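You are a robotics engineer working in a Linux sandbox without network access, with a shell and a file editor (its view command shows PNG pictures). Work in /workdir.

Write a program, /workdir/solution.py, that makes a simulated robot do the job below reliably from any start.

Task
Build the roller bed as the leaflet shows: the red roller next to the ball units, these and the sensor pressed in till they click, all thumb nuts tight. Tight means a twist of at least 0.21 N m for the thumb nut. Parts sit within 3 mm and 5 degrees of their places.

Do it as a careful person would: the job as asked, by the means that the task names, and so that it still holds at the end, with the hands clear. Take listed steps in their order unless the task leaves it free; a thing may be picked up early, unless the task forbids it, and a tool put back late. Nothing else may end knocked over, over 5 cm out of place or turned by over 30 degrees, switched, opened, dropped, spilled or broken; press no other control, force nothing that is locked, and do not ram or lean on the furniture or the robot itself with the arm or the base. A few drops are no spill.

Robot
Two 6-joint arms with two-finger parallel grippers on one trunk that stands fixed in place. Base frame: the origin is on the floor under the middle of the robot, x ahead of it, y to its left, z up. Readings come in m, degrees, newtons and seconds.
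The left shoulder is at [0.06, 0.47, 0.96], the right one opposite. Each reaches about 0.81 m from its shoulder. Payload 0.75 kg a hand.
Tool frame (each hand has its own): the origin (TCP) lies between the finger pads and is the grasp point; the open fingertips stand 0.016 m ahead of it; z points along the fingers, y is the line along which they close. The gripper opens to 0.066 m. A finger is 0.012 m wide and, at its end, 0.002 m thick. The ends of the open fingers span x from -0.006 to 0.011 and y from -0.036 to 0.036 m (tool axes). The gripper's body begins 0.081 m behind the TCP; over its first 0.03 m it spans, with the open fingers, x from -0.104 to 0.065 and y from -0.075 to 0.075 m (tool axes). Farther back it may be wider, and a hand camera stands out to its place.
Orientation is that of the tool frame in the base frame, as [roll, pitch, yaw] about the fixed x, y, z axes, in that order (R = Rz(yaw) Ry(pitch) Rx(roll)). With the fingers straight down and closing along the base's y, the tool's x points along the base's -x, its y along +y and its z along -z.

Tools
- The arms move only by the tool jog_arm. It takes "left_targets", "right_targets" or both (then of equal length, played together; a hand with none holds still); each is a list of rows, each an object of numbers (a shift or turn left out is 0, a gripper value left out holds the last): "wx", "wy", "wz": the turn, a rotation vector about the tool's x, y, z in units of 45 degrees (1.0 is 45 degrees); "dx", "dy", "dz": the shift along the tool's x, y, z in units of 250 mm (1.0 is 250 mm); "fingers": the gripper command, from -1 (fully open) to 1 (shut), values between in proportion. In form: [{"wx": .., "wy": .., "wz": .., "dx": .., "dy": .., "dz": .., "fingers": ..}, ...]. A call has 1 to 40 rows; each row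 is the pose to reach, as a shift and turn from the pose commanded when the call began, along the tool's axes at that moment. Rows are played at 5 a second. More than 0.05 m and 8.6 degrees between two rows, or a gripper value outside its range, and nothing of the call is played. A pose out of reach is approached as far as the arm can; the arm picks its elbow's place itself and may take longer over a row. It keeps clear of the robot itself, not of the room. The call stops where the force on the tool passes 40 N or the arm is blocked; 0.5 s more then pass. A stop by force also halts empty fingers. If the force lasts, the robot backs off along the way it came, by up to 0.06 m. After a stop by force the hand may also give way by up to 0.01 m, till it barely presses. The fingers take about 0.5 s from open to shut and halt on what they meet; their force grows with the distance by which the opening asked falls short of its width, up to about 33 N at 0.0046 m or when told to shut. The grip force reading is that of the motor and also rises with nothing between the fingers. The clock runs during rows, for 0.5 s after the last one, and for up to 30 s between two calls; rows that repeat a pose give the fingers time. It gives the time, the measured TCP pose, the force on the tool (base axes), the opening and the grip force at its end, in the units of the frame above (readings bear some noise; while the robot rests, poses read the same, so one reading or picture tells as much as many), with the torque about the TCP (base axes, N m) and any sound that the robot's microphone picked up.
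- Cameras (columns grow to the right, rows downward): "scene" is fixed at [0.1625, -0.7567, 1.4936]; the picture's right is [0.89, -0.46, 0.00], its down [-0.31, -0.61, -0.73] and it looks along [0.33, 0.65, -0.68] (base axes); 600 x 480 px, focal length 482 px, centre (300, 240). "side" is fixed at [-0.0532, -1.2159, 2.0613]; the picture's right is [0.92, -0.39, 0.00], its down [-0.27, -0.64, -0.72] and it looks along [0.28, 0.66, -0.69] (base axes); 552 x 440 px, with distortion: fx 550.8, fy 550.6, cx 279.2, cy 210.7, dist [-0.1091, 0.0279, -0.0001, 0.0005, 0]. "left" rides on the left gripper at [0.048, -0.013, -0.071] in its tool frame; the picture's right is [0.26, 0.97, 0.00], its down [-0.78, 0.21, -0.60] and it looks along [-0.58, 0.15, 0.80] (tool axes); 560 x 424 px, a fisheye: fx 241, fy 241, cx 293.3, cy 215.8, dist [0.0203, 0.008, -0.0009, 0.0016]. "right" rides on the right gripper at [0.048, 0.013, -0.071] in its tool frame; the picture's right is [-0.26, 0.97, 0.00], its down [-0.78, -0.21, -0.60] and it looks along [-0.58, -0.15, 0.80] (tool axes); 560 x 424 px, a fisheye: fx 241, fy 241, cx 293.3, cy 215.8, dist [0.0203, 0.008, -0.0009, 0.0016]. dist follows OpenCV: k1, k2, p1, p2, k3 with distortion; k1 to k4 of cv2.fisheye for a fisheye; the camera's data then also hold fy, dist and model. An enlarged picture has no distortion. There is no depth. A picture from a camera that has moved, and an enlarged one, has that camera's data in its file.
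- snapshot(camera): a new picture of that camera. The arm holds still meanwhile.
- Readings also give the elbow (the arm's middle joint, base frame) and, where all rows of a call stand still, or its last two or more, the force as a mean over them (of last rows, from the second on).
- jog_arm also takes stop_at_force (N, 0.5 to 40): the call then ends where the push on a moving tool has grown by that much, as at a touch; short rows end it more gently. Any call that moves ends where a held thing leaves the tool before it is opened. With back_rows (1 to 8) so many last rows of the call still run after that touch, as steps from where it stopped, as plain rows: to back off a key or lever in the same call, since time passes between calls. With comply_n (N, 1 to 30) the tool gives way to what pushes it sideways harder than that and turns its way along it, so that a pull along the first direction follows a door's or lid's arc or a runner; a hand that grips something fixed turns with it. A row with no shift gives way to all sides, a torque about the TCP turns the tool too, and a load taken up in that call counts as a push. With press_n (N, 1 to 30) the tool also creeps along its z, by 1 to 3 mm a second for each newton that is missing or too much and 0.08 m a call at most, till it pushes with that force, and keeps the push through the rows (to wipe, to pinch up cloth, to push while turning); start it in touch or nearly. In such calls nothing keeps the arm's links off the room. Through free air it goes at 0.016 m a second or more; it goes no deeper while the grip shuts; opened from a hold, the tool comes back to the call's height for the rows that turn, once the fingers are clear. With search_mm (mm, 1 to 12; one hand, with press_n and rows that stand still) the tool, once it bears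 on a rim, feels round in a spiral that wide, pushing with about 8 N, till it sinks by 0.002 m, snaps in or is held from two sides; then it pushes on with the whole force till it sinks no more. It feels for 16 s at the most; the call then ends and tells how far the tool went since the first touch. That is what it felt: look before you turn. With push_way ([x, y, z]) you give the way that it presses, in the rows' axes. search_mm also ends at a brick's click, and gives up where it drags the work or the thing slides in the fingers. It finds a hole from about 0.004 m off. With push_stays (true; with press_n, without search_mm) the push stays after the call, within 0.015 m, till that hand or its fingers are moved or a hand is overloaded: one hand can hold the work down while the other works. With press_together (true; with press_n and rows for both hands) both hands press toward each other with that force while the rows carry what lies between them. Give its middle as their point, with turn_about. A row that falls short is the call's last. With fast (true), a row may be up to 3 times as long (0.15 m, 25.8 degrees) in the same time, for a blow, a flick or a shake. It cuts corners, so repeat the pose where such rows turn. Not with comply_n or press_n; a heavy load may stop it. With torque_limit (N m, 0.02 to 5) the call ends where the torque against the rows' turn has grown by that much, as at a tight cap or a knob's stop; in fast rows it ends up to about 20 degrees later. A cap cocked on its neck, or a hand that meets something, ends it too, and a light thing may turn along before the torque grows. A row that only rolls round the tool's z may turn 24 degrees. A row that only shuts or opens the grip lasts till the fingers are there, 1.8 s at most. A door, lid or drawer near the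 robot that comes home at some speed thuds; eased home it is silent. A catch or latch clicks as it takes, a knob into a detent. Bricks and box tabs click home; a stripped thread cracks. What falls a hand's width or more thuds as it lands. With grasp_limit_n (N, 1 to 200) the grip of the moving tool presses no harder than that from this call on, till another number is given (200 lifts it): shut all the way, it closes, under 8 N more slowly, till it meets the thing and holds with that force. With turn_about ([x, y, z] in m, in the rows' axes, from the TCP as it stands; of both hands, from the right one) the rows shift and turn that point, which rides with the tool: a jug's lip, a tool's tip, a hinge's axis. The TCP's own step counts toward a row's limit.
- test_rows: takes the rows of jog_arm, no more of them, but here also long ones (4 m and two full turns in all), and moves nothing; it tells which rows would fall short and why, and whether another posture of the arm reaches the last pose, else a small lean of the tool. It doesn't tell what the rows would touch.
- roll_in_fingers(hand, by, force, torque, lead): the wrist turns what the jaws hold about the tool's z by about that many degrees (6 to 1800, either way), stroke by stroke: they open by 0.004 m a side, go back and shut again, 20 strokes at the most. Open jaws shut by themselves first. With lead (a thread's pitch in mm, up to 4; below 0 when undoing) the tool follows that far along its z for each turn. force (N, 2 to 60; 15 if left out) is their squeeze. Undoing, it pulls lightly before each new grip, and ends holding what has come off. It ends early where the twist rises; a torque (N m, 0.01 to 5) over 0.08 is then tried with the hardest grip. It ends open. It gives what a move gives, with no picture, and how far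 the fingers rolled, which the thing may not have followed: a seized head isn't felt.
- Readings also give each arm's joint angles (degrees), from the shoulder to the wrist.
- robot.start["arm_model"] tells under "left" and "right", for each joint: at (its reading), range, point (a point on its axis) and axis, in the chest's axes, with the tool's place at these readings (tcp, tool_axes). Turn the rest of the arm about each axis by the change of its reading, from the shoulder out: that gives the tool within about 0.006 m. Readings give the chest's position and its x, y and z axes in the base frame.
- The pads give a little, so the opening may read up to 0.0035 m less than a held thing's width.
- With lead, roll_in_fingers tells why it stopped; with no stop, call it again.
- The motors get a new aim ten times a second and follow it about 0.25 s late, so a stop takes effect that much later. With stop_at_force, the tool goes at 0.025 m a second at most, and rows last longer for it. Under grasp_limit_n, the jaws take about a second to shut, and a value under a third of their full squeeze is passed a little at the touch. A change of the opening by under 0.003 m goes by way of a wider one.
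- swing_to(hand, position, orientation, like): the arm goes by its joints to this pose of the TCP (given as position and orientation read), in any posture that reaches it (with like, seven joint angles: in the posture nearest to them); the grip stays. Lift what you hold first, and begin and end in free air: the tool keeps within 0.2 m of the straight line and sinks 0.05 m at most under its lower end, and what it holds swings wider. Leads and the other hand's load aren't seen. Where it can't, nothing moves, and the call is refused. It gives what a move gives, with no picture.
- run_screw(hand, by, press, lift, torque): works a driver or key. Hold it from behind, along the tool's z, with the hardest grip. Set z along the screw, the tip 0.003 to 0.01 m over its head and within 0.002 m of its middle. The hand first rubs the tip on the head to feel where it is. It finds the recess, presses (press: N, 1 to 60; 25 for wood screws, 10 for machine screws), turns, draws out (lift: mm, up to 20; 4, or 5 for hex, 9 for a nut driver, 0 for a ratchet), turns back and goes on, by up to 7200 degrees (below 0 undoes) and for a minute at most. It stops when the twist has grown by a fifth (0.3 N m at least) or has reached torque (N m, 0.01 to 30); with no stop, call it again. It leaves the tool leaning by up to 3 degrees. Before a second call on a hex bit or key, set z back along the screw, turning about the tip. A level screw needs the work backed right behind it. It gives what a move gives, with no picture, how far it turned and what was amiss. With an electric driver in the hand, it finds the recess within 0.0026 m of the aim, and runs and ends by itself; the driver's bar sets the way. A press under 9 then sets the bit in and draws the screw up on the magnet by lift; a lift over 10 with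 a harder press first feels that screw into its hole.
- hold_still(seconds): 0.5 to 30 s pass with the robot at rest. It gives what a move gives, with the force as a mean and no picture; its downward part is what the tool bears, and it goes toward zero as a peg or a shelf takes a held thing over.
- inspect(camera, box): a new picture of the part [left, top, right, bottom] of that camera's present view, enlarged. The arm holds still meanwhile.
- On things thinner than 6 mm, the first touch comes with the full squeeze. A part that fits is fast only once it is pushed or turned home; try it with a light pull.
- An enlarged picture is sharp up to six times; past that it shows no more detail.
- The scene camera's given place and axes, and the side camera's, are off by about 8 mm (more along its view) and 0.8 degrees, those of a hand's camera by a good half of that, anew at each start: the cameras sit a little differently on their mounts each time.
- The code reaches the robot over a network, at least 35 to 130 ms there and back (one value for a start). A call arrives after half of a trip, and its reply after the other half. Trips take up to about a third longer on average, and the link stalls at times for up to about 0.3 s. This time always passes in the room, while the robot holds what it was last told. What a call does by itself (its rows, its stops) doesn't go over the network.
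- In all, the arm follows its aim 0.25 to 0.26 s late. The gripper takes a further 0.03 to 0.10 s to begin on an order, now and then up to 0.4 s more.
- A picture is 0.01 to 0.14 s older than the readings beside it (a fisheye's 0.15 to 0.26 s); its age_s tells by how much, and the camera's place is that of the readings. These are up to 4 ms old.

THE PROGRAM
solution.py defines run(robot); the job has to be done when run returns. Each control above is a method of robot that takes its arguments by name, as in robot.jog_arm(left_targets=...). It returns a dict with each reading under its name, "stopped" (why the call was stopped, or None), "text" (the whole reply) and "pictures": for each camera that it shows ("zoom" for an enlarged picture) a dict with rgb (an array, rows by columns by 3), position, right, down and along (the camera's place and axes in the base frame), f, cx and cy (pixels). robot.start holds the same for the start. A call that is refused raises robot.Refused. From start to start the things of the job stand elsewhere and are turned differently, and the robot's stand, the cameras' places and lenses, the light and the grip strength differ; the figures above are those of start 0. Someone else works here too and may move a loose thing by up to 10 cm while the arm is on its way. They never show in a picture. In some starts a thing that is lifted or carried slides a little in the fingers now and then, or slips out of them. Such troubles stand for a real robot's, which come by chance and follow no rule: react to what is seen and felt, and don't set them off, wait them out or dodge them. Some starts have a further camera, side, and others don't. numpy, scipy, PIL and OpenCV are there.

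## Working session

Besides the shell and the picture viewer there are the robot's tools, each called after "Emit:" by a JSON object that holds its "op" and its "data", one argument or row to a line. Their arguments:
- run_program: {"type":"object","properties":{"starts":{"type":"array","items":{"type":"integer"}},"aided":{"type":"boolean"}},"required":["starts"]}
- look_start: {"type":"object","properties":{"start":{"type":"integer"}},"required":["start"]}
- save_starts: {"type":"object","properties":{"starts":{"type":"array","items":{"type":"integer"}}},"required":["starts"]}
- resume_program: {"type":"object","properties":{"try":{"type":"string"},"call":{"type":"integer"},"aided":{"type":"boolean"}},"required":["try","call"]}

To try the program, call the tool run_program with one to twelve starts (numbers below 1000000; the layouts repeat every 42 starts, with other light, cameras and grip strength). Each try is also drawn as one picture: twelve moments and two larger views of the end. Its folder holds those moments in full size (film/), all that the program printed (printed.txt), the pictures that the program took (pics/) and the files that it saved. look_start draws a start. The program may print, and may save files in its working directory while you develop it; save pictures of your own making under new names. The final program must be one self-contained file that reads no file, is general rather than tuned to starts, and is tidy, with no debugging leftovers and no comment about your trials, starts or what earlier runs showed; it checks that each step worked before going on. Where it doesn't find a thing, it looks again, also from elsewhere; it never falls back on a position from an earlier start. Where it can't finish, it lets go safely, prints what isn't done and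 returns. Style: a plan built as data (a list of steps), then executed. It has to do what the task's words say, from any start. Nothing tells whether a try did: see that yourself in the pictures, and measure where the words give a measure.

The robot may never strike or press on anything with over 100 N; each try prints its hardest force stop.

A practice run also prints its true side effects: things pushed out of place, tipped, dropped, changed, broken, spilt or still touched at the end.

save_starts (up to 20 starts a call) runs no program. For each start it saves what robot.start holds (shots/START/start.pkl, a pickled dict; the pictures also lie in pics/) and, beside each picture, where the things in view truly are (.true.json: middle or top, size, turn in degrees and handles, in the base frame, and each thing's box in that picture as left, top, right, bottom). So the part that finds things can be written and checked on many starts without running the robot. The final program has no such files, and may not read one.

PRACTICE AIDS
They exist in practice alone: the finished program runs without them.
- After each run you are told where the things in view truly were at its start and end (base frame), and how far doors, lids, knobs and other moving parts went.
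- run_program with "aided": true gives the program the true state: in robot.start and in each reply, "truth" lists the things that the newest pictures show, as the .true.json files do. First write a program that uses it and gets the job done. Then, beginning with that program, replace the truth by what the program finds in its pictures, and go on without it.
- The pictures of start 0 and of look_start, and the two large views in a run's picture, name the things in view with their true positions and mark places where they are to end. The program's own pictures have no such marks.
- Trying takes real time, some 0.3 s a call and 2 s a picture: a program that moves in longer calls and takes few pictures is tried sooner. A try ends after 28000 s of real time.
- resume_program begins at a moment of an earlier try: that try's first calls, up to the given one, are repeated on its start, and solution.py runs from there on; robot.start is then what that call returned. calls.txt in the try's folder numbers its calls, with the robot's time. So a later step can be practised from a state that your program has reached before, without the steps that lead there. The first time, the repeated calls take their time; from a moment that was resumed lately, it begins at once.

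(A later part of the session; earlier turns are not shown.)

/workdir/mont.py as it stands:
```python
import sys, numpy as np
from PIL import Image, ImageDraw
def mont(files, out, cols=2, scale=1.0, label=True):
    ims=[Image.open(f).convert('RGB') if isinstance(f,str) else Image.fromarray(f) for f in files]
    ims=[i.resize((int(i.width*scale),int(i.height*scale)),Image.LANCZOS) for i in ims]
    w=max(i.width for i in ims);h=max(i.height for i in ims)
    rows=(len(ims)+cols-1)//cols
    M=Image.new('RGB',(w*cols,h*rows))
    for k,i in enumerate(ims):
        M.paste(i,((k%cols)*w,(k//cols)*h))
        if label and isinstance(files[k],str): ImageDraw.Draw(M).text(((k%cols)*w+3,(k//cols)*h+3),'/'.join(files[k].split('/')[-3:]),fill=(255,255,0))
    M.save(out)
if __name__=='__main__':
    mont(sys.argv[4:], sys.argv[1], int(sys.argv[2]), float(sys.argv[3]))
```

View /workdir/tmp/a.png

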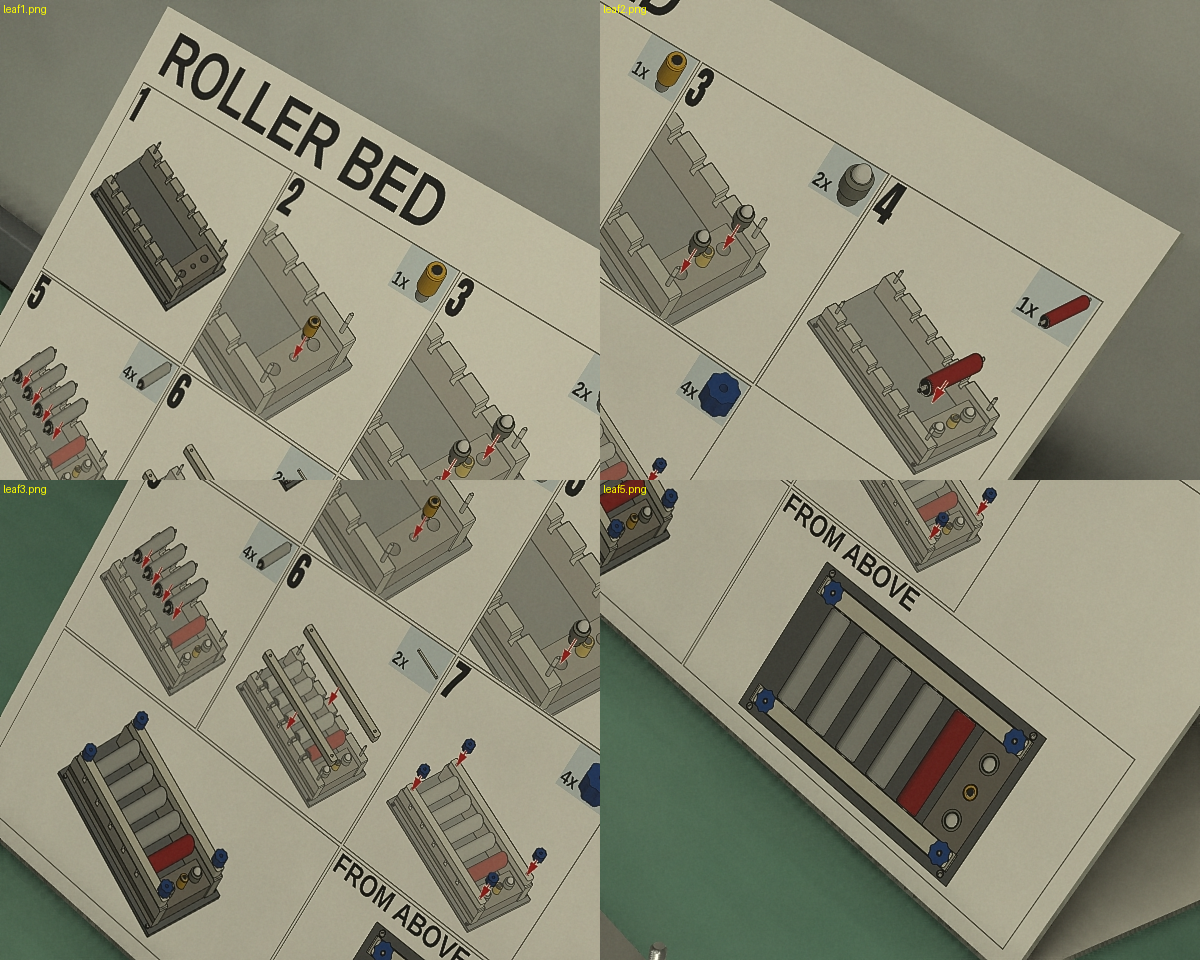

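View /workdir/tmp/b.png

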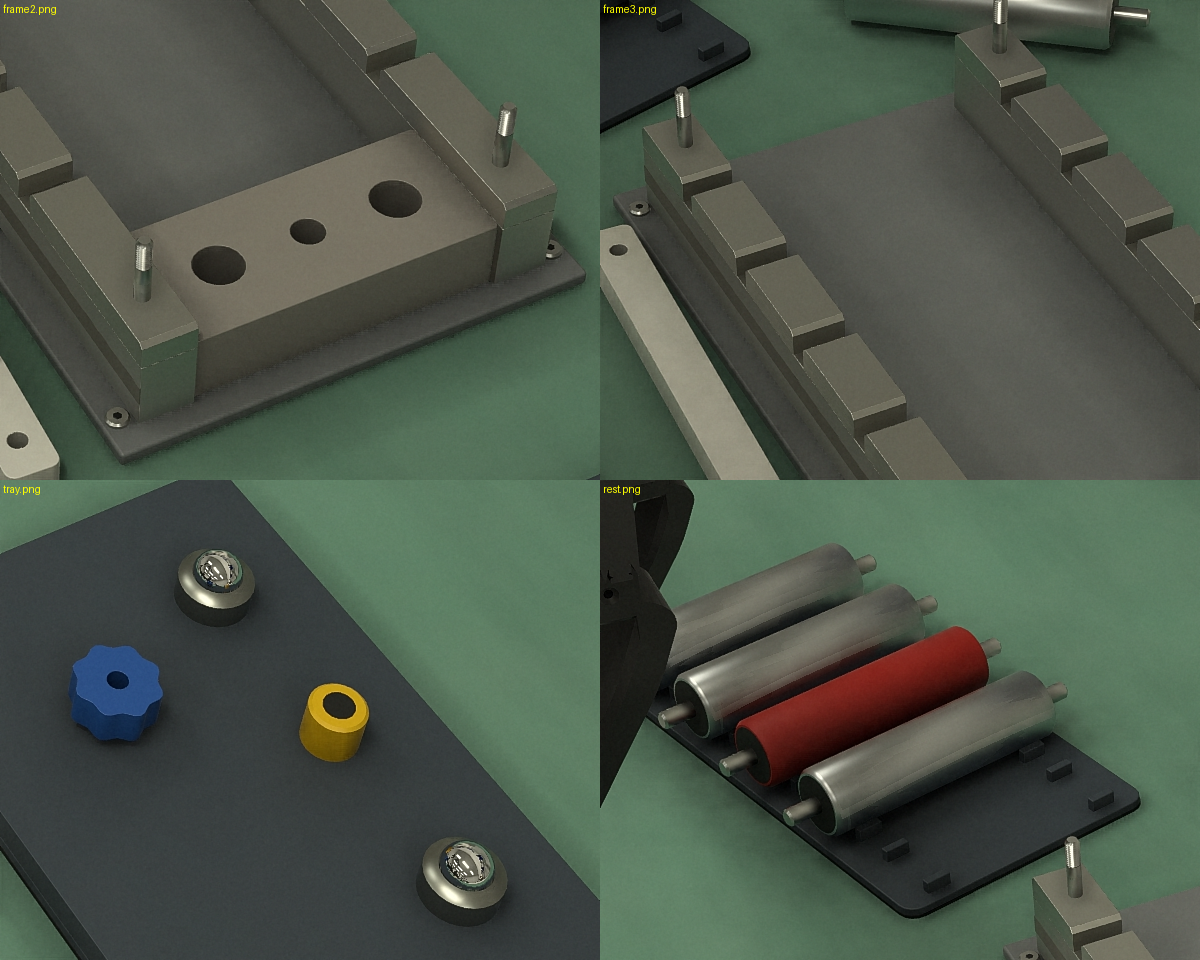

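View /workdir/tmp/c.png

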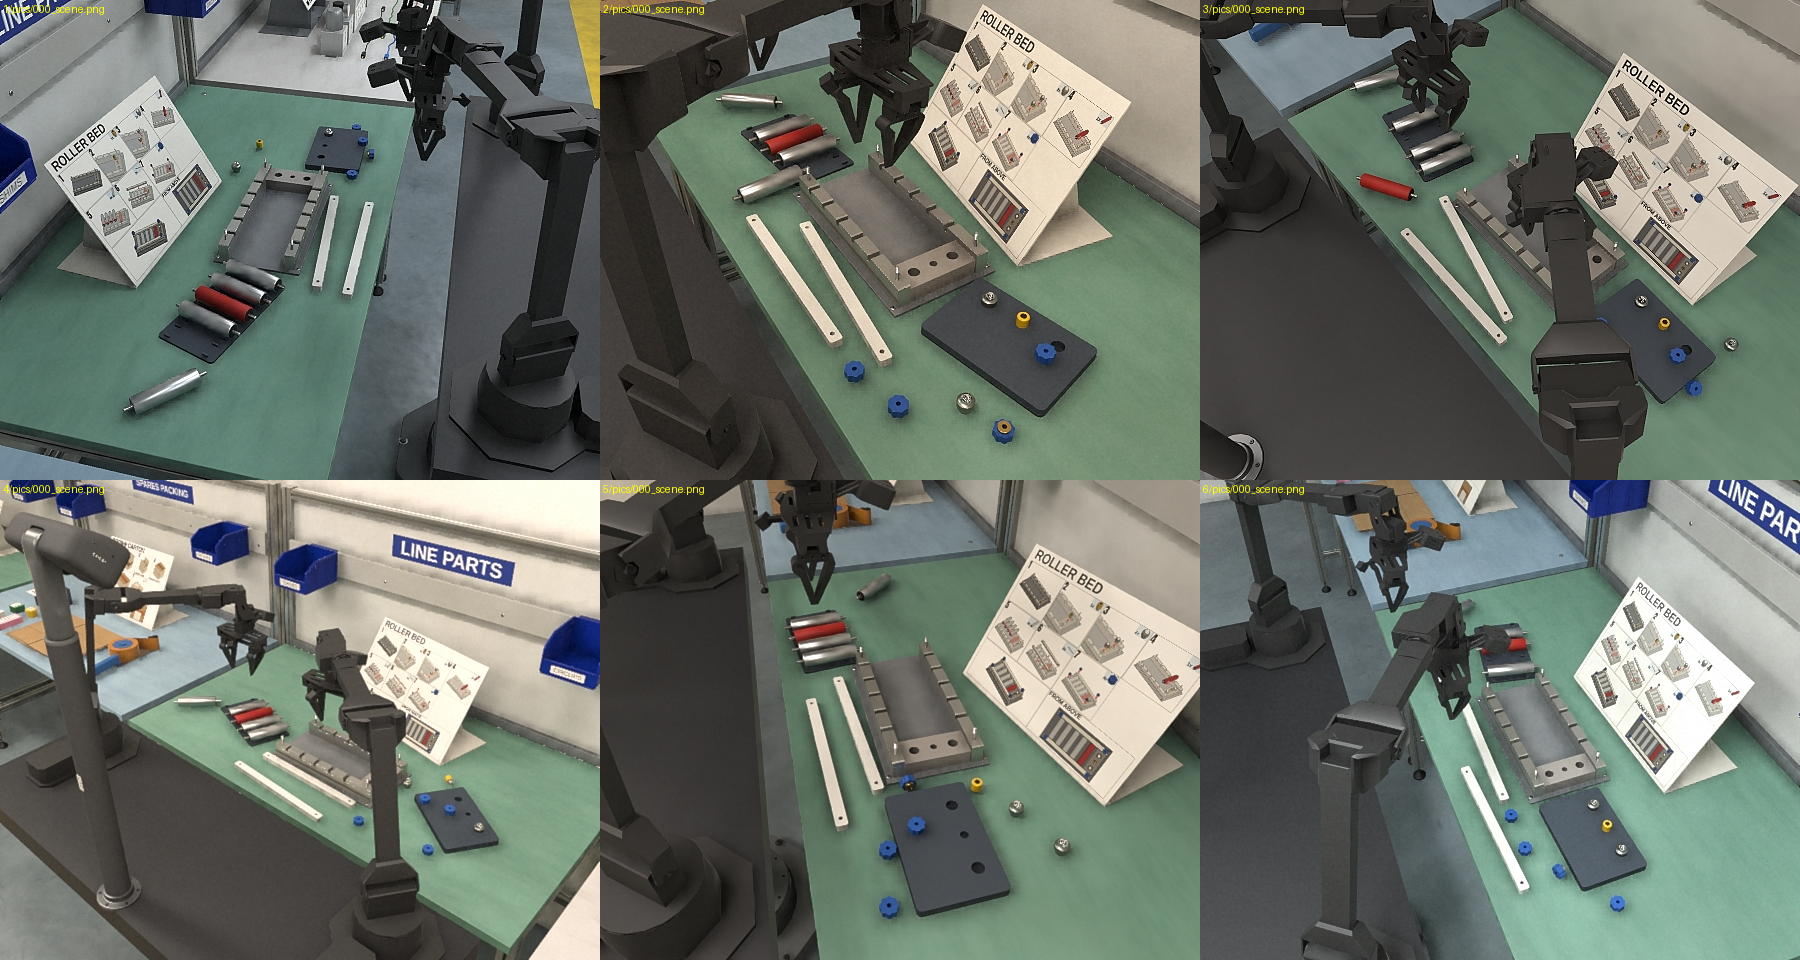

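```bash
cd /workdir && cat > tab.py <<'EOF'
import json,glob,pickle,numpy as np
for s in range(20):
    st=pickle.load(open(f'shots/{s}/start.pkl','rb'))
    th={}
    for f in glob.glob(f'shots/{s}/pics/*.true.json'):
        for t in json.load(open(f))['things']:
            th[(t['name'],tuple(t['centre']))]=t
    p=st['pictures']['scene']
    print('==',s,'chest',st['chest position'],'sh',st['arm_model']['left']['point'][1],'scene',np.round(p['position'],2),p['f'],p.get('model'),p['rgb'].shape[:2],'side' in st['pictures'],'hand f',st['pictures']['left']['f'],st['pictures']['left'].get('model'),st['pictures']['left']['rgb'].shape[:2])
    for n in ['steel roller','brake roller','guide rail','ball unit','pallet sensor','thumb nut']:
        print('  ',n[:7],' '.join(f"({t['centre'][0]:.2f},{t['centre'][1]:.2f},{t['foot_top_z'][0]:.3f}"+(f",y{t['yaw']:.0f}" if 'r' in n[6:8] else '')+(f",T{t['tilt']}" if t['tilt'] else '')+')' for k,t in th.items() if k[0]==n), end=';' if n in('steel roller','brake roller','ball unit','pallet sensor') else '\n')
EOF
python3 tab.py; python3 - <<'EOF'
import json,glob,collections
c=collections.Counter()
for f in glob.glob('/workdir/shots/*/pics/*.true.json'):
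    for t in json.load(open(f))['things']: c[(t['name'],tuple(t['size']),tuple(k for k in t if k not in('name','centre','size','yaw','tilt','foot_top_z','box')))]+=1
print(c)
EOF
```

```text
== 0 chest [-0.0001, 0.0, 0.9599] sh [0.06, 0.47, 0.0] scene [ 0.16 -0.76  1.49] 481.7 None (480, 600) True hand f 241.0 fisheye (424, 560)
   steel r (0.46,0.42,0.745,y-75) (0.47,0.37,0.745,y-75) (0.50,0.28,0.745,y-75) (0.68,0.19,0.740,y52);   brake r (0.48,0.32,0.745,y-75);   guide r (0.39,-0.05,0.740,y-94) (0.46,-0.04,0.740,y-93)
   ball un (0.62,-0.34,0.745) (0.62,-0.46,0.745);   pallet  (0.62,-0.40,0.745);   thumb n (0.44,-0.27,0.740) (0.56,-0.36,0.755) (0.40,-0.34,0.740) (0.46,-0.50,0.740)
== 1 chest [-0.0, -0.0001, 0.96] sh [0.06, 0.47, 0.0] scene [0.23 1.16 1.65] 659.4 None (480, 600) True hand f 241.0 fisheye (424, 560)
   steel r (0.62,0.51,0.740,y-43) (0.61,0.33,0.745,y-108) (0.58,0.24,0.745,y-108) (0.57,0.19,0.745,y-108);   brake r (0.60,0.29,0.745,y-108);   guide r (0.37,0.03,0.740,y-89) (0.45,0.02,0.740,y-85)
   ball un (0.73,-0.21,0.740) (0.54,-0.43,0.745);   pallet  (0.71,-0.33,0.740);   thumb n (0.44,-0.25,0.740) (0.41,-0.36,0.739,T90) (0.44,-0.40,0.756) (0.47,-0.49,0.740)
== 2 chest [0.0001, 0.0002, 0.96] sh [0.06, 0.47, 0.0] scene [ 0.05 -0.84  1.43] 621.7 None (480, 600) True hand f 241.0 fisheye (424, 560)
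   steel r (0.44,0.41,0.740,y-127) (0.45,0.25,0.745,y-85) (0.46,0.15,0.745,y-85) (0.35,0.08,0.739,y93,T3);   brake r (0.45,0.20,0.745,y-85);   guide r (0.28,-0.15,0.740,y-91) (0.34,-0.21,0.740,y84)
   ball un (0.51,-0.37,0.745) (0.38,-0.49,0.740);   pallet  (0.52,-0.43,0.745);   thumb n (0.28,-0.37,0.740) (0.30,-0.45,0.740) (0.51,-0.49,0.756) (0.39,-0.55,0.740,T180)
== 3 chest [0.0001, -0.0001, 0.96] sh [0.06, 0.47, 0.0] scene [ 0.   -0.41  1.75] 566.8 None (480, 600) True hand f 241.0 fisheye (424, 560)
   steel r (0.47,0.68,0.740,y-104,T2) (0.46,0.50,0.745,y-99) (0.45,0.40,0.745,y-99) (0.44,0.35,0.745,y-99);   brake r (0.29,0.37,0.740,y-150);   guide r (0.26,0.09,0.740,y-89) (0.34,0.11,0.740,y76)
   ball un (0.52,-0.19,0.745) (0.58,-0.35,0.740);   pallet  (0.51,-0.25,0.745);   thumb n (0.42,-0.17,0.756) (0.32,-0.25,0.740) (0.48,-0.31,0.756) (0.47,-0.36,0.734,T38)
== 4 chest [-0.0001, -0.0, 0.9601] sh [0.06, 0.47, 0.0] scene [-0.65 -0.92  1.85] 659.4 None (480, 600) True hand f 241.0 fisheye (424, 560)
   steel r (0.47,0.57,0.740,y44) (0.55,0.41,0.745,y-111) (0.51,0.32,0.745,y-111) (0.49,0.27,0.745,y-111);   brake r (0.53,0.36,0.745,y-111);   guide r (0.32,0.07,0.740,y-94) (0.41,0.04,0.740,y89)
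   ball un (0.57,-0.18,0.740) (0.53,-0.41,0.745);   pallet  (0.66,-0.25,0.738,T90);   thumb n (0.37,-0.17,0.740) (0.53,-0.26,0.756) (0.54,-0.33,0.756) (0.39,-0.36,0.740)
== 5 chest [0.0001, -0.0001, 0.9601] sh [0.06, 0.47, 0.0] scene [ 0.26 -0.84  1.44] 513.7 None (480, 600) True hand f 241.0 fisheye (424, 560)
   steel r (0.51,0.43,0.740,y-50) (0.33,0.28,0.745,y-85) (0.34,0.18,0.745,y-85) (0.34,0.13,0.745,y-85);   brake r (0.33,0.23,0.745,y-85);   guide r (0.28,-0.17,0.740,y-88) (0.35,-0.11,0.740,y-87)
   ball un (0.57,-0.37,0.740) (0.61,-0.46,0.740);   pallet  (0.52,-0.31,0.740);   thumb n (0.41,-0.28,0.734,T90) (0.40,-0.37,0.756) (0.35,-0.39,0.740) (0.33,-0.48,0.740)
== 6 chest [-0.0002, 0.0001, 0.9602] sh [0.06, 0.47, 0.0] scene [ 0.13 -0.92  1.79] 624.7 None (480, 600) True hand f 241.0 fisheye (424, 560)
   steel r (0.54,0.56,0.740,y-68) (0.62,0.40,0.745,y-100) (0.42,0.33,0.740,y-2) (0.59,0.25,0.745,y-100);   brake r (0.61,0.35,0.745,y-100);   guide r (0.39,-0.18,0.740,y-88) (0.44,0.03,0.740,y-93)
   ball un (0.59,-0.22,0.745) (0.60,-0.34,0.745);   pallet  (0.60,-0.28,0.745);   thumb n (0.43,-0.18,0.740) (0.42,-0.26,0.740) (0.47,-0.34,0.734,T90) (0.54,-0.43,0.740)
== 7 chest [0.0001, 0.0001, 0.96] sh [0.06, 0.47, 0.0] scene [0.8  0.63 1.4 ] 525.9 None (480, 600) True hand f 241.0 fisheye (424, 560)
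   steel r (0.46,0.41,0.745,y-91) (0.46,0.36,0.745,y-91) (0.46,0.26,0.745,y-91) (0.43,0.10,0.746,y33);   brake r (0.46,0.31,0.745,y-91);   guide r (0.22,-0.13,0.740,y-88) (0.28,-0.08,0.740,y85)
   ball un (0.54,-0.24,0.740) (0.41,-0.43,0.745);   pallet  (0.56,-0.28,0.740);   thumb n (0.30,-0.26,0.734,T38) (0.29,-0.32,0.740) (0.37,-0.39,0.756) (0.29,-0.42,0.734,T90)
== 8 chest [-0.0001, 0.0001, 0.9601] sh [0.06, 0.47, 0.0] scene [ 0.11 -0.8   1.48] 457.3 None (480, 600) True hand f 241.0 fisheye (424, 560)
   steel r (0.42,0.51,0.740,y143) (0.55,0.33,0.745,y-96) (0.54,0.23,0.745,y-96) (0.53,0.18,0.745,y-96);   brake r (0.54,0.28,0.745,y-96);   guide r (0.27,0.14,0.740,y91) (0.34,-0.03,0.740,y-85)
   ball un (0.62,-0.25,0.740) (0.54,-0.36,0.740);   pallet  (0.50,-0.36,0.736,T90);   thumb n (0.47,-0.23,0.739,T90) (0.39,-0.35,0.756) (0.34,-0.41,0.756) (0.39,-0.51,0.740)
== 9 chest [0.0, -0.0, 0.96] sh [0.06, 0.47, 0.0] scene [ 0.12 -0.92  1.41] 515.1 None (480, 600) True hand f 241.0 fisheye (424, 560)
   steel r (0.45,0.41,0.740,y81) (0.43,0.30,0.745,y-90) (0.38,0.20,0.744,y89,T5) (0.45,0.12,0.733,y89,T45);   brake r (0.43,0.26,0.745,y-90);   guide r (0.28,-0.04,0.740,y98) (0.34,-0.07,0.740,y-92)
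   ball un (0.64,-0.28,0.740) (0.62,-0.47,0.740);   pallet  (0.57,-0.34,0.740);   thumb n (0.38,-0.27,0.739,T5) (0.36,-0.41,0.756) (0.47,-0.40,0.735,T90) (0.42,-0.59,0.740,T180)
== 10 chest [0.0, -0.0001, 0.96] sh [0.06, 0.47, 0.0] scene [0.41 0.85 1.46] 482.1 None (480, 600) True hand f 241.0 fisheye (424, 560)
   steel r (0.57,0.47,0.740,y-95) (0.53,0.28,0.745,y-85) (0.53,0.18,0.745,y-85) (0.54,0.13,0.745,y-85);   brake r (0.53,0.23,0.745,y-85);   guide r (0.38,-0.09,0.740,y-90) (0.43,-0.06,0.740,y-90)
   ball un (0.61,-0.29,0.738,T90) (0.64,-0.49,0.745);   pallet  (0.63,-0.43,0.745);   thumb n (0.39,-0.30,0.740) (0.59,-0.39,0.756) (0.50,-0.47,0.740) (0.41,-0.45,0.740)
== 11 chest [-0.0, -0.0001, 0.9599] sh [0.06, 0.47, 0.0] scene [ 0.38 -0.53  1.72] 413.8 None (480, 600) True hand f 241.0 fisheye (424, 560)
   steel r (0.42,0.48,0.738,y52,T4) (0.45,0.38,0.745,y-90) (0.62,0.34,0.740,y-53) (0.45,0.23,0.745,y-90);   brake r (0.45,0.33,0.745,y-90);   guide r (0.31,-0.17,0.740,y83) (0.38,0.02,0.740,y-95)
   ball un (0.58,-0.21,0.740) (0.51,-0.33,0.745);   pallet  (0.65,-0.38,0.740);   thumb n (0.38,-0.21,0.755) (0.44,-0.22,0.756) (0.46,-0.36,0.755) (0.49,-0.44,0.740)
== 12 chest [0.0001, 0.0001, 0.96] sh [0.06, 0.47, 0.0] scene [0.07 0.82 1.43] 539.8 None (480, 600) True hand f 241.0 fisheye (424, 560)
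   steel r (0.47,0.48,0.745,y-97) (0.47,0.43,0.745,y-97) (0.45,0.33,0.745,y-97) (0.47,0.14,0.746,y38);   brake r (0.46,0.38,0.745,y-97);   guide r (0.29,0.00,0.740,y93) (0.36,0.04,0.740,y-85)
   ball un (0.57,-0.23,0.740) (0.58,-0.46,0.740);   pallet  (0.66,-0.30,0.740);   thumb n (0.38,-0.21,0.756) (0.44,-0.28,0.756) (0.32,-0.38,0.740,T180) (0.36,-0.46,0.740)
== 13 chest [0.0, 0.0001, 0.96] sh [0.06, 0.47, 0.0] scene [ 0.38 -0.81  1.5 ] 459.4 None (480, 600) True hand f 241.0 fisheye (424, 560)
   steel r (0.44,0.49,0.739,y-172,T3) (0.46,0.39,0.745,y-71) (0.49,0.29,0.745,y-71) (0.51,0.24,0.745,y-71);   brake r (0.47,0.34,0.745,y-71);   guide r (0.27,0.02,0.740,y-97) (0.34,-0.03,0.740,y-86)
   ball un (0.46,-0.22,0.740) (0.55,-0.46,0.745);   pallet  (0.58,-0.41,0.745);   thumb n (0.37,-0.18,0.737,T62) (0.33,-0.25,0.740) (0.32,-0.32,0.740) (0.31,-0.39,0.740)
== 14 chest [0.0, -0.0, 0.96] sh [0.06, 0.47, 0.0] scene [ 0.31 -0.81  1.42] 468.9 None (480, 600) True hand f 241.0 fisheye (424, 560)
   steel r (0.63,0.52,0.738,y33,T5) (0.60,0.43,0.745,y-117) (0.55,0.34,0.745,y-117) (0.53,0.29,0.745,y-117);   brake r (0.57,0.38,0.745,y-117);   guide r (0.38,-0.04,0.740,y88) (0.46,0.02,0.740,y-93)
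   ball un (0.67,-0.27,0.745) (0.59,-0.47,0.732,T129);   pallet  (0.65,-0.33,0.745);   thumb n (0.39,-0.23,0.740) (0.55,-0.27,0.734,T37) (0.39,-0.31,0.740) (0.41,-0.43,0.740)
== 15 chest [-0.0001, 0.0001, 0.96] sh [0.06, 0.47, 0.0] scene [ 0.82 -0.53  1.57] 454.3 None (480, 600) True hand f 241.0 fisheye (424, 560)
   steel r (0.36,0.49,0.745,y-79) (0.37,0.44,0.745,y-79) (0.64,0.32,0.740,y-175) (0.40,0.29,0.745,y-79);   brake r (0.38,0.39,0.745,y-79);   guide r (0.28,-0.11,0.740,y90) (0.34,0.05,0.740,y-95)
   ball un (0.58,-0.23,0.740) (0.54,-0.40,0.740);   pallet  (0.59,-0.32,0.740);   thumb n (0.40,-0.17,0.756) (0.40,-0.22,0.756) (0.35,-0.31,0.740) (0.40,-0.42,0.740)
== 16 chest [0.0002, -0.0001, 0.96] sh [0.06, 0.47, 0.0] scene [ 0.4  -0.94  1.84] 583.1 None (480, 600) True hand f 241.0 fisheye (424, 560)
   steel r (0.44,0.54,0.740,y-71) (0.39,0.38,0.745,y-88) (0.69,0.28,0.740,y-41) (0.40,0.23,0.745,y-88);   brake r (0.40,0.33,0.745,y-88);   guide r (0.28,0.03,0.740,y-93) (0.33,-0.00,0.740,y-90)
   ball un (0.49,-0.22,0.745) (0.54,-0.34,0.745);   pallet  (0.52,-0.28,0.745);   thumb n (0.46,-0.17,0.740) (0.31,-0.23,0.740) (0.29,-0.32,0.740) (0.49,-0.42,0.740)
== 17 chest [-0.0001, 0.0, 0.9601] sh [0.06, 0.47, 0.0] scene [0.01 0.48 1.68] 504.9 None (480, 600) True hand f 241.0 fisheye (424, 560)
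   steel r (0.46,0.44,0.740,y116) (0.44,0.29,0.745,y-88) (0.44,0.19,0.745,y-88) (0.45,0.14,0.745,y-88);   brake r (0.44,0.24,0.745,y-88);   guide r (0.32,-0.20,0.740,y93) (0.37,-0.09,0.740,y-91)
   ball un (0.65,-0.32,0.740) (0.67,-0.46,0.740);   pallet  (0.50,-0.39,0.745);   thumb n (0.46,-0.27,0.739,T6) (0.35,-0.38,0.740,T180) (0.36,-0.45,0.740,T180) (0.48,-0.53,0.740)
== 18 chest [-0.0, -0.0001, 0.9601] sh [0.06, 0.47, 0.0] scene [ 0.22 -0.74  1.95] 549.6 None (480, 600) True hand f 241.0 fisheye (424, 560)
   steel r (0.57,0.55,0.740,y-110) (0.54,0.42,0.745,y-90) (0.42,0.34,0.740,y-167) (0.54,0.27,0.745,y-90);   brake r (0.54,0.37,0.745,y-90);   guide r (0.39,-0.17,0.740,y-90) (0.45,0.02,0.740,y-94)
   ball un (0.53,-0.17,0.740) (0.59,-0.37,0.745);   pallet  (0.60,-0.31,0.745);   thumb n (0.49,-0.20,0.740) (0.41,-0.32,0.740) (0.48,-0.40,0.755) (0.41,-0.41,0.740)
== 19 chest [-0.0, -0.0, 0.9601] sh [0.06, 0.47, 0.0] scene [0.74 0.61 1.62] 550.5 None (480, 600) True hand f 241.0 fisheye (424, 560)
   steel r (0.41,0.43,0.736,y109,T158) (0.46,0.29,0.745,y-96) (0.45,0.20,0.745,y-96) (0.47,0.08,0.746,y132);   brake r (0.46,0.24,0.745,y-96);   guide r (0.26,-0.06,0.740,y-90) (0.33,-0.09,0.740,y-98)
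   ball un (0.50,-0.33,0.745) (0.63,-0.54,0.740);   pallet  (0.50,-0.39,0.745);   thumb n (0.41,-0.29,0.755) (0.34,-0.40,0.740) (0.48,-0.43,0.755) (0.37,-0.57,0.740)
Counter({('steel roller', (0.031, 0.152, 0.031), ()): 320, ('thumb nut', (0.028, 0.028, 0.017), ()): 320, ('guide rail', (0.33, 0.02, 0.014), ()): 160, ('ball unit', (0.024, 0.024, 0.029), ()): 160, ('brake roller', (0.031, 0.152, 0.031), ()): 80, ('pallet sensor', (0.018, 0.018, 0.026), ()): 80, ('nut board', (0.21, 0.14, 0.016), ()): 68, ('roller rest', (0.245, 0.13, 0.011), ()): 64, ('leaflet', (0.42, 0.193, 0.265), ()): 8})
```

```bash
cd /workdir; python3 mont.py tmp/c.png 3 1 shots/{7,8,9,10,12,14}/pics/000_scene.png;  python3 mont.py tmp/d.png 3 1 shots/{11,13,15,17,18,19}/pics/000_scene.png
```

```text
(no output)
```

View /workdir/tmp/c.png

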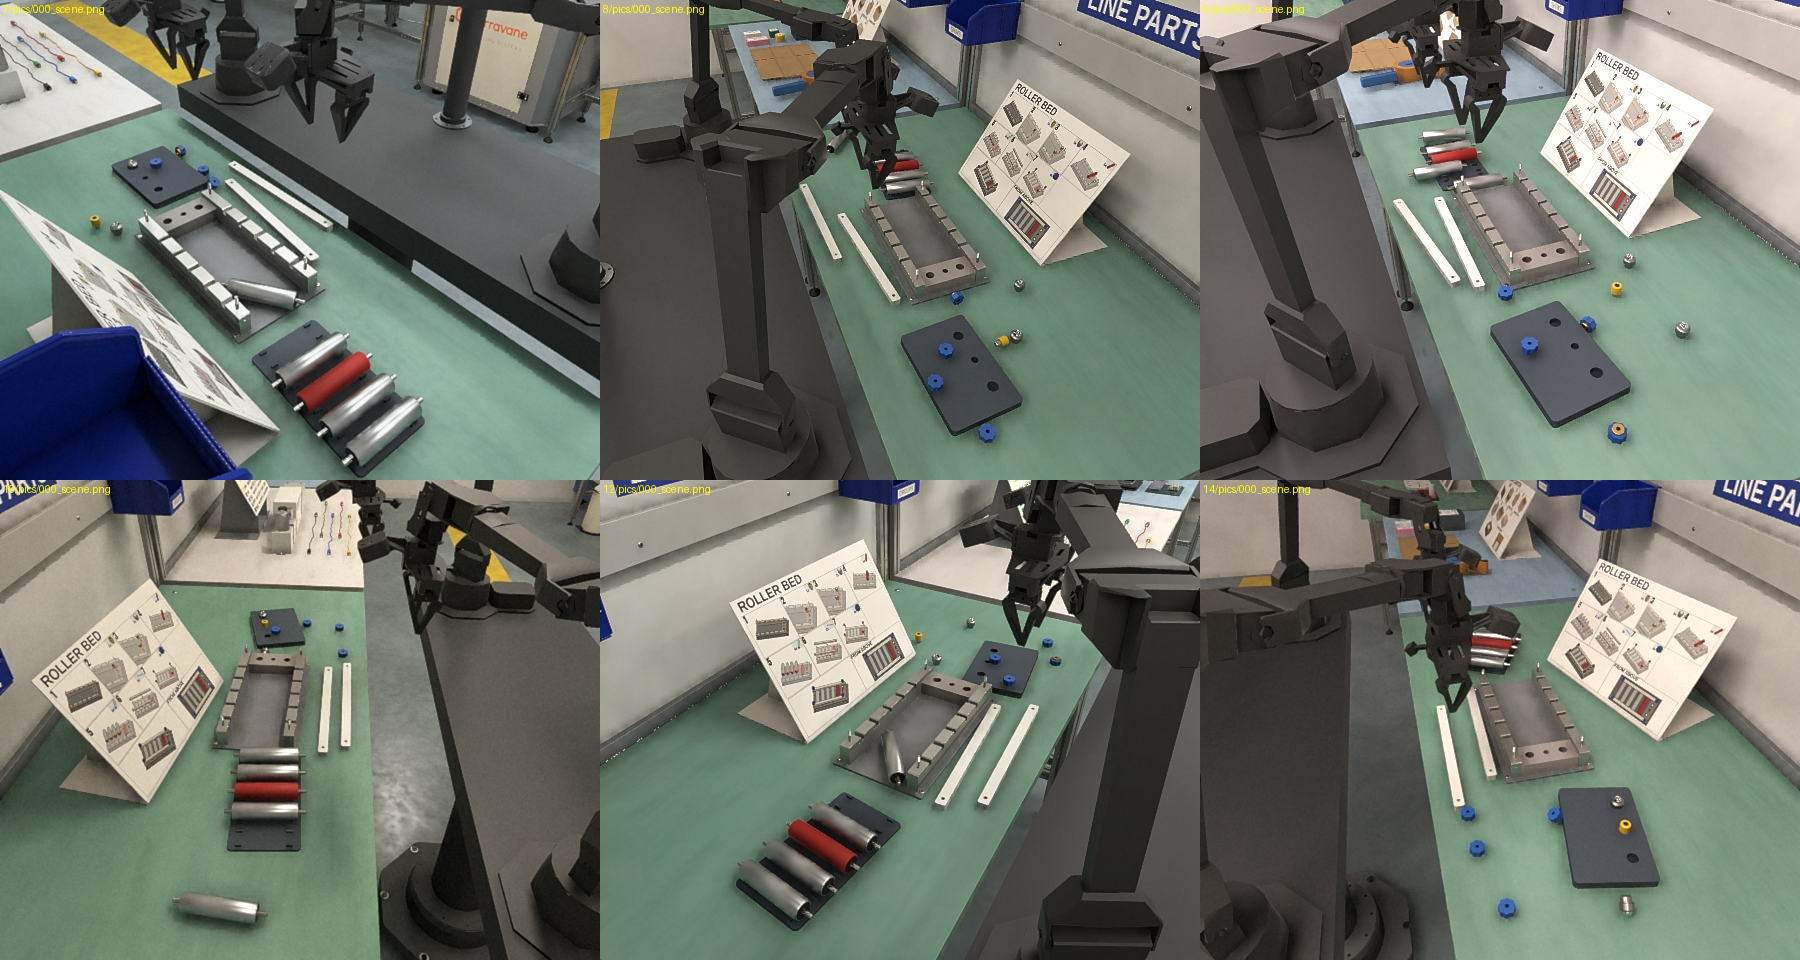

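View /workdir/tmp/d.png

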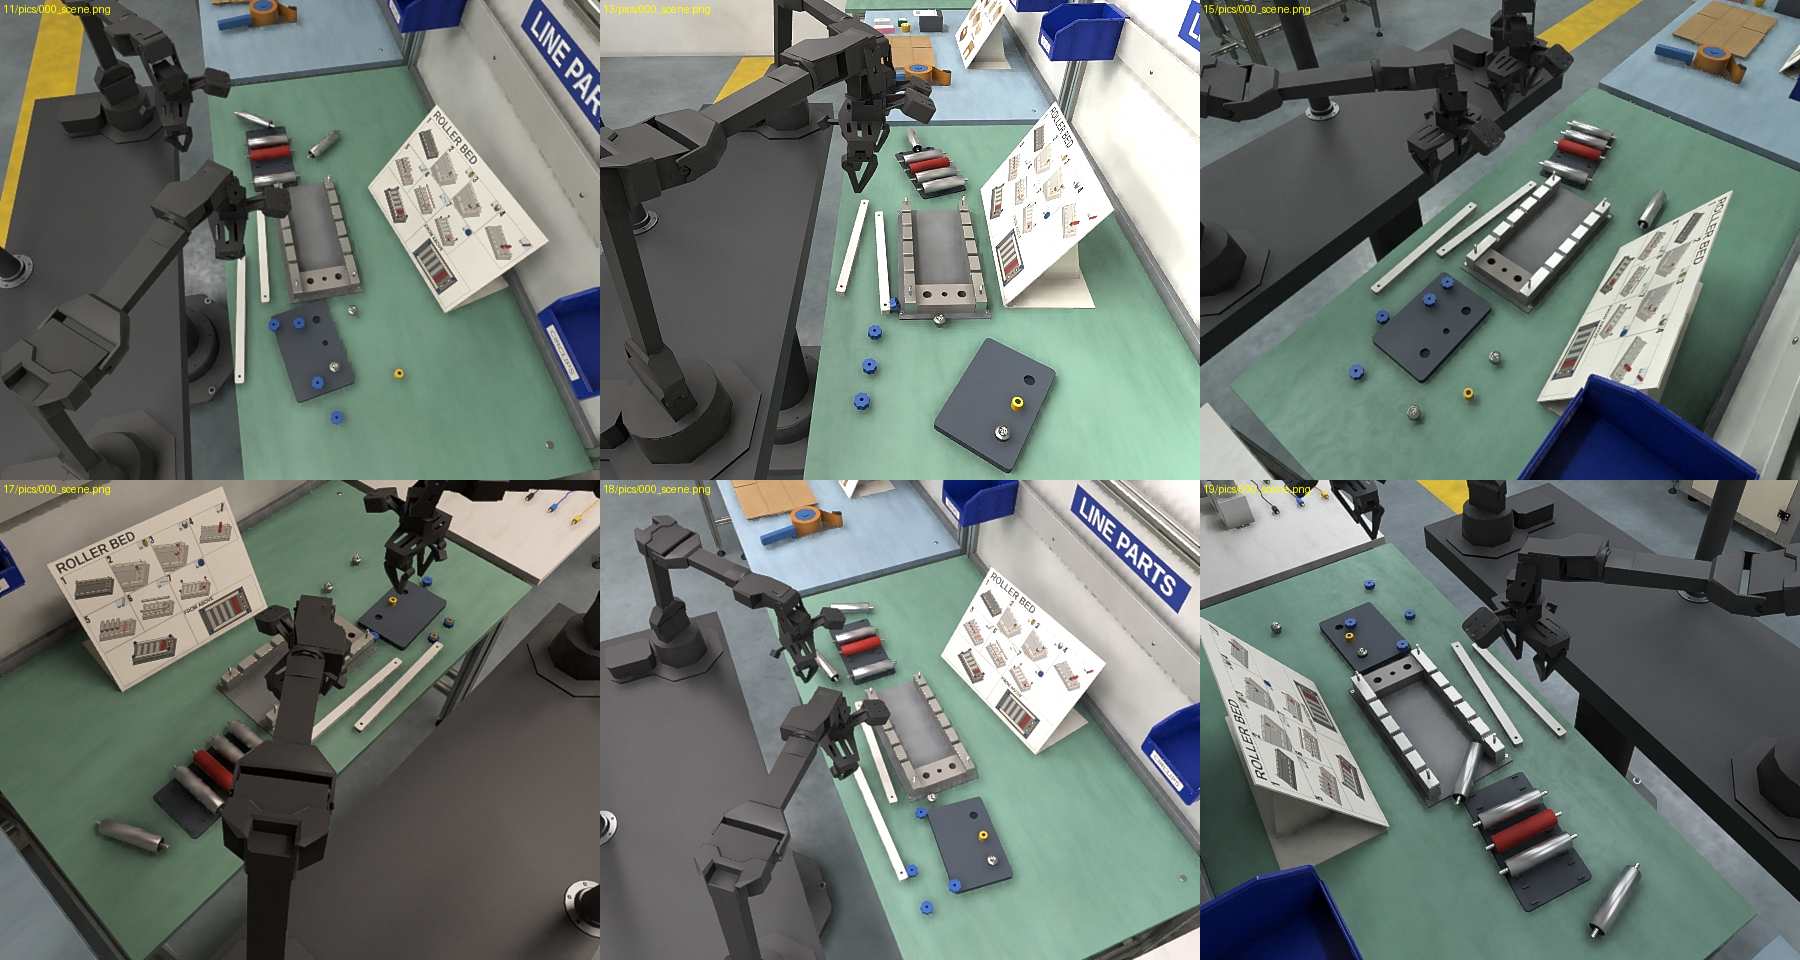

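```bash
cd /workdir && cat > solution.py <<'EOF'
import numpy as np, pickle, time, os, sys
from scipy.spatial.transform import Rotation as Rot
def Rm(o): return Rot.from_euler('xyz',o,degrees=True).as_matrix()
def run(robot):
    s = robot.start
    print(os.getcwd(), os.listdir('.'), sys.version)
    cmd={h:[np.array(s[h+'_position']),Rm(s[h+'_orientation'])] for h in ('left','right')}
    log=[]
    def go(h,p,R=None,f=None,hold=0,**kw):
        p0,R0=cmd[h]
        if R is None: R=R0
        d=R0.T@(np.array(p)-p0); w=Rot.from_matrix(R0.T@R).as_rotvec(degrees=True)
        n=int(max(1,np.ceil(np.linalg.norm(d)/0.03),np.ceil(np.linalg.norm(w)/8)))
        rows=[]
        for k in list(range(1,n+1))+[n]*hold:
            a=d*k/n/0.25;b=w*k/n/45
            r=dict(dx=a[0],dy=a[1],dz=a[2],wx=b[0],wy=b[1],wz=b[2])
            if f is not None: r['fingers']=f
            rows.append({k:float(v) for k,v in r.items()})
        t=time.time()
        r=robot.jog_arm(**{h+'_targets':rows},**kw)
        cmd[h]=[np.array(p,float),R]
        e=Rot.from_matrix(Rm(r[h+'_orientation'])@R.T).as_rotvec(degrees=True)
        print(h,'t %.1f real %.2f'%(r['time'],time.time()-t),'cmd',np.round(p,4),'err',np.round((np.array(r[h+'_position'])-p)*1000,1),np.round(e,1),'F',r[h+'_wrist_force'],'q',r[h+'_joint angles'],r[h+'_opening'],r['stopped'],list(r.get('pictures',{})))
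        log.append(r)
        return r
    D=Rm([180,0,180])
    r=go('right',[0.5,-0.15,0.95],D)
    print(r['text'])
    r=robot.snapshot(camera='right'); print(r['text'], [k for k in r])
    r=robot.hold_still(seconds=1); print(r['text'])
    p=np.array([0.56,-0.15,0.88])
    go('right',p)
    go('right',p,hold=3)
    robot.snapshot(camera='right')
    r=robot.inspect(camera='right',box=[100,60,460,330]); print(r['text'],{k:v for k,v in r['pictures']['zoom'].items() if k!='rgb'},r['pictures']['zoom']['rgb'].shape)
    r=robot.inspect(camera='right',box=[200,100,400,250]); print(r['text'],{k:v for k,v in r['pictures']['zoom'].items() if k!='rgb'})
    r=robot.inspect(camera='right',box=[100,100,200,200]); print(r['text'],{k:v for k,v in r['pictures']['zoom'].items() if k!='rgb'})
    for ax in range(3):
        for sg in (1,1,1,1,1,1,-1,-1,-1,-1,-1,-1):
            p=p.copy();p[ax]+=sg*0.002
            go('right',p,hold=1)
    for f in (-0.5,0,0.5,1):
        go('right',p,f=f,hold=2)
        robot.snapshot(camera='right')
    robot.inspect(camera='right',box=[200,100,400,250])
    robot.snapshot(camera='scene')
    r=robot.test_rows(right_targets=[dict(dx=-1.0)]);print(r)
    r=robot.swing_to(hand='right',position=[0.45,-0.35,0.9],orientation=[180,0,180]);print(r['text'])
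EOF
```

```text
(no output)
```

Emit:
{"op": "run_program", "data": {
  "starts": [0]
}}

```text
start 0: the program ran to its end; ended at 52 s after 57 calls; force stops 0; side effects: none; picture: runs/003_start0/film.png
truly, at the start (base frame, m): steel roller middle [0.46, 0.42, 0.761], turned -75.0 degrees; steel roller middle [0.473, 0.372, 0.761], turned -75.0 degrees; steel roller middle [0.498, 0.275, 0.761], turned -75.0 degrees; steel roller middle [0.678, 0.194, 0.756], turned 52.0 degrees; brake roller middle [0.485, 0.323, 0.761], turned -75.0 degrees; guide rail middle [0.385, -0.053, 0.747], turned -94.0 degrees; guide rail middle [0.457, -0.044, 0.747], turned -93.0 degrees; ball unit middle [0.617, -0.34, 0.76], turned -90.0 degrees; ball unit middle [0.616, -0.46, 0.76], turned -90.0 degrees; pallet sensor middle [0.616, -0.4, 0.758], turned -90.0 degrees; thumb nut middle [0.436, -0.266, 0.749], turned 23.0 degrees; thumb nut middle [0.562, -0.362, 0.764], turned -6.0 degrees; thumb nut middle [0.404, -0.34, 0.749], turned -97.0 degrees; thumb nut middle [0.462, -0.502, 0.749], turned 39.0 degrees; roller rest middle [0.485, 0.323, 0.745], turned -75.0 degrees
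truly, at the end (base frame, m): steel roller middle [0.46, 0.42, 0.761], turned -75.0 degrees; steel roller middle [0.473, 0.372, 0.761], turned -75.0 degrees; steel roller middle [0.498, 0.275, 0.761], turned -75.0 degrees; steel roller middle [0.678, 0.194, 0.756], turned 52.0 degrees; brake roller middle [0.485, 0.323, 0.761], turned -75.0 degrees; guide rail middle [0.385, -0.053, 0.747], turned -94.0 degrees; guide rail middle [0.457, -0.044, 0.747], turned -93.0 degrees; ball unit middle [0.617, -0.34, 0.76], turned -90.0 degrees; ball unit middle [0.616, -0.46, 0.76], turned -90.0 degrees; pallet sensor middle [0.616, -0.4, 0.758], turned -90.0 degrees; thumb nut middle [0.436, -0.266, 0.749], turned 23.0 degrees; thumb nut middle [0.562, -0.362, 0.764], turned -6.0 degrees; thumb nut middle [0.404, -0.34, 0.749], turned -97.0 degrees; thumb nut middle [0.462, -0.502, 0.749], turned 39.0 degrees; nut board middle [0.581, -0.399, 0.748], turned -90.0 degrees; roller rest middle [0.485, 0.323, 0.745], turned -75.0 degrees
4] [-0.1  1.2 -0.1] F [13.7, 9.8, -0.1] q [33.0, 58.5, 0.0, 29.8, 0.6, 92.9, 33.2] 0.066 None []
right t 40.4 real 1.13 cmd [ 0.56  -0.15   0.886] err [-12.   -0.1 -10.4] [ 0.   1.1 -0.1] F [12.9, 8.1, 1.7] q [33.0, 58.4, 0.0, 29.8, 0.6, 92.7, 33.2] 0.066 None []
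right t 41.4 real 1.17 cmd [ 0.56  -0.15   0.884] err [-12.7  -0.6 -13.4] [-0.2  1.3 -0.1] F [13.5, 10.1, 1.1] q [33.0, 58.5, 0.0, 30.7, 0.6, 92.1, 33.1] 0.066 None []
right t 42.4 real 0.97 cmd [ 0.56  -0.15   0.882] err [-11.9  -0.6 -11.3] [-0.1  1.1 -0.1] F [12.3, 9.5, 1.3] q [33.0, 58.5, 0.0, 30.7, 0.6, 91.8, 33.1] 0.066 None []
right t 43.4 real 1.34 cmd [ 0.56 -0.15  0.88] err [-11.8  -0.6  -9.2] [ 0.   1.1 -0.1] F [9.8, 5.9, -0.1] q [33.0, 58.4, 0.0, 30.8, 0.6, 91.8, 33.1] 0.066 None []
right t 44.8 real 1.43 cmd [ 0.56 -0.15  0.88] err [-12.2  -1.   -9.8] [-0.1  1.2 -0.1] F [1.8, 2.5, -1.7] q [33.0, 58.4, 0.0, 30.9, 0.6, 91.8, 33.1] 0.05 None []
right t 46.3 real 1.08 cmd [ 0.56 -0.15  0.88] err [-12.4  -1.1 -14.1] [-0.2  1.4 -0.1] F [16.4, 10.2, 0.1] q [33.0, 58.5, 0.0, 31.7, 0.6, 91.1, 33.1] 0.033 None []
right t 47.8 real 0.95 cmd [ 0.56 -0.15  0.88] err [-13.2  -2.2 -16.4] [-0.4  1.3 -0.2] F [16.9, 11.1, 0.1] q [33.0, 58.2, 0.0, 32.6, 0.4, 90.6, 33.1] 0.017 None []
right t 49.3 real 1.35 cmd [ 0.56 -0.15  0.88] err [-12.7  -1.8  -9.5] [-0.2  1.2 -0.1] F [-6.6, -4.3, -2.5] q [33.0, 58.0, 0.0, 31.6, 0.5, 91.5, 33.1] 0.0 None []
{'stopped': None, 'text': 'right hand would fall short: row 1 (row 1: joint 2 at its end (1 is at the shoulder); short by 0.238 m and 0.0 degrees; no clear posture reaches the last pose from here)', 'right hand would fall short': 'row 1 (row 1: joint 2 at its end (1 is at the shoulder); short by 0.238 m and 0.0 degrees; no clear posture reaches the last pose from here)', 'pictures': {}}
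time: 52.0
left_position: [0.3312, 0.1219, 0.98]
left_orientation: [179.2, -0.6, 179.7]
left_wrist_force: [-0.5, -0.2, 1.2]
left_torque: [0.01, -0.02, 0.0]
left_opening: 0.066
left_grasp_force: 0.1
left_joint angles: [52.1, 17.8, 0.0, 81.4, 0.0, 81.8, 51.7]
left_elbow: [0.151, 0.3531, 1.227]
right_position: [0.4475, -0.3495, 0.8881]
right_orientation: [-179.5, -1.5, 179.9]
right_wrist_force: [7.8, 2.4, -1.2]
right_torque: [-0.02, 0.14, -0.04]
right_opening: 0.0
right_grasp_force: 25.9
right_joint angles: [17.3, 17.4, 0.0, 100.6, 0.0, 63.6, 17.3]
right_elbow: [0.2, -0.4271, 1.228]
chest position: [-0.0001, 0.0, 0.9599]
chest axes: [[1.0, 0.0, 0.0], [0.0, 1.0, 0.0], [0.0, 0.0, 1.0]]
```

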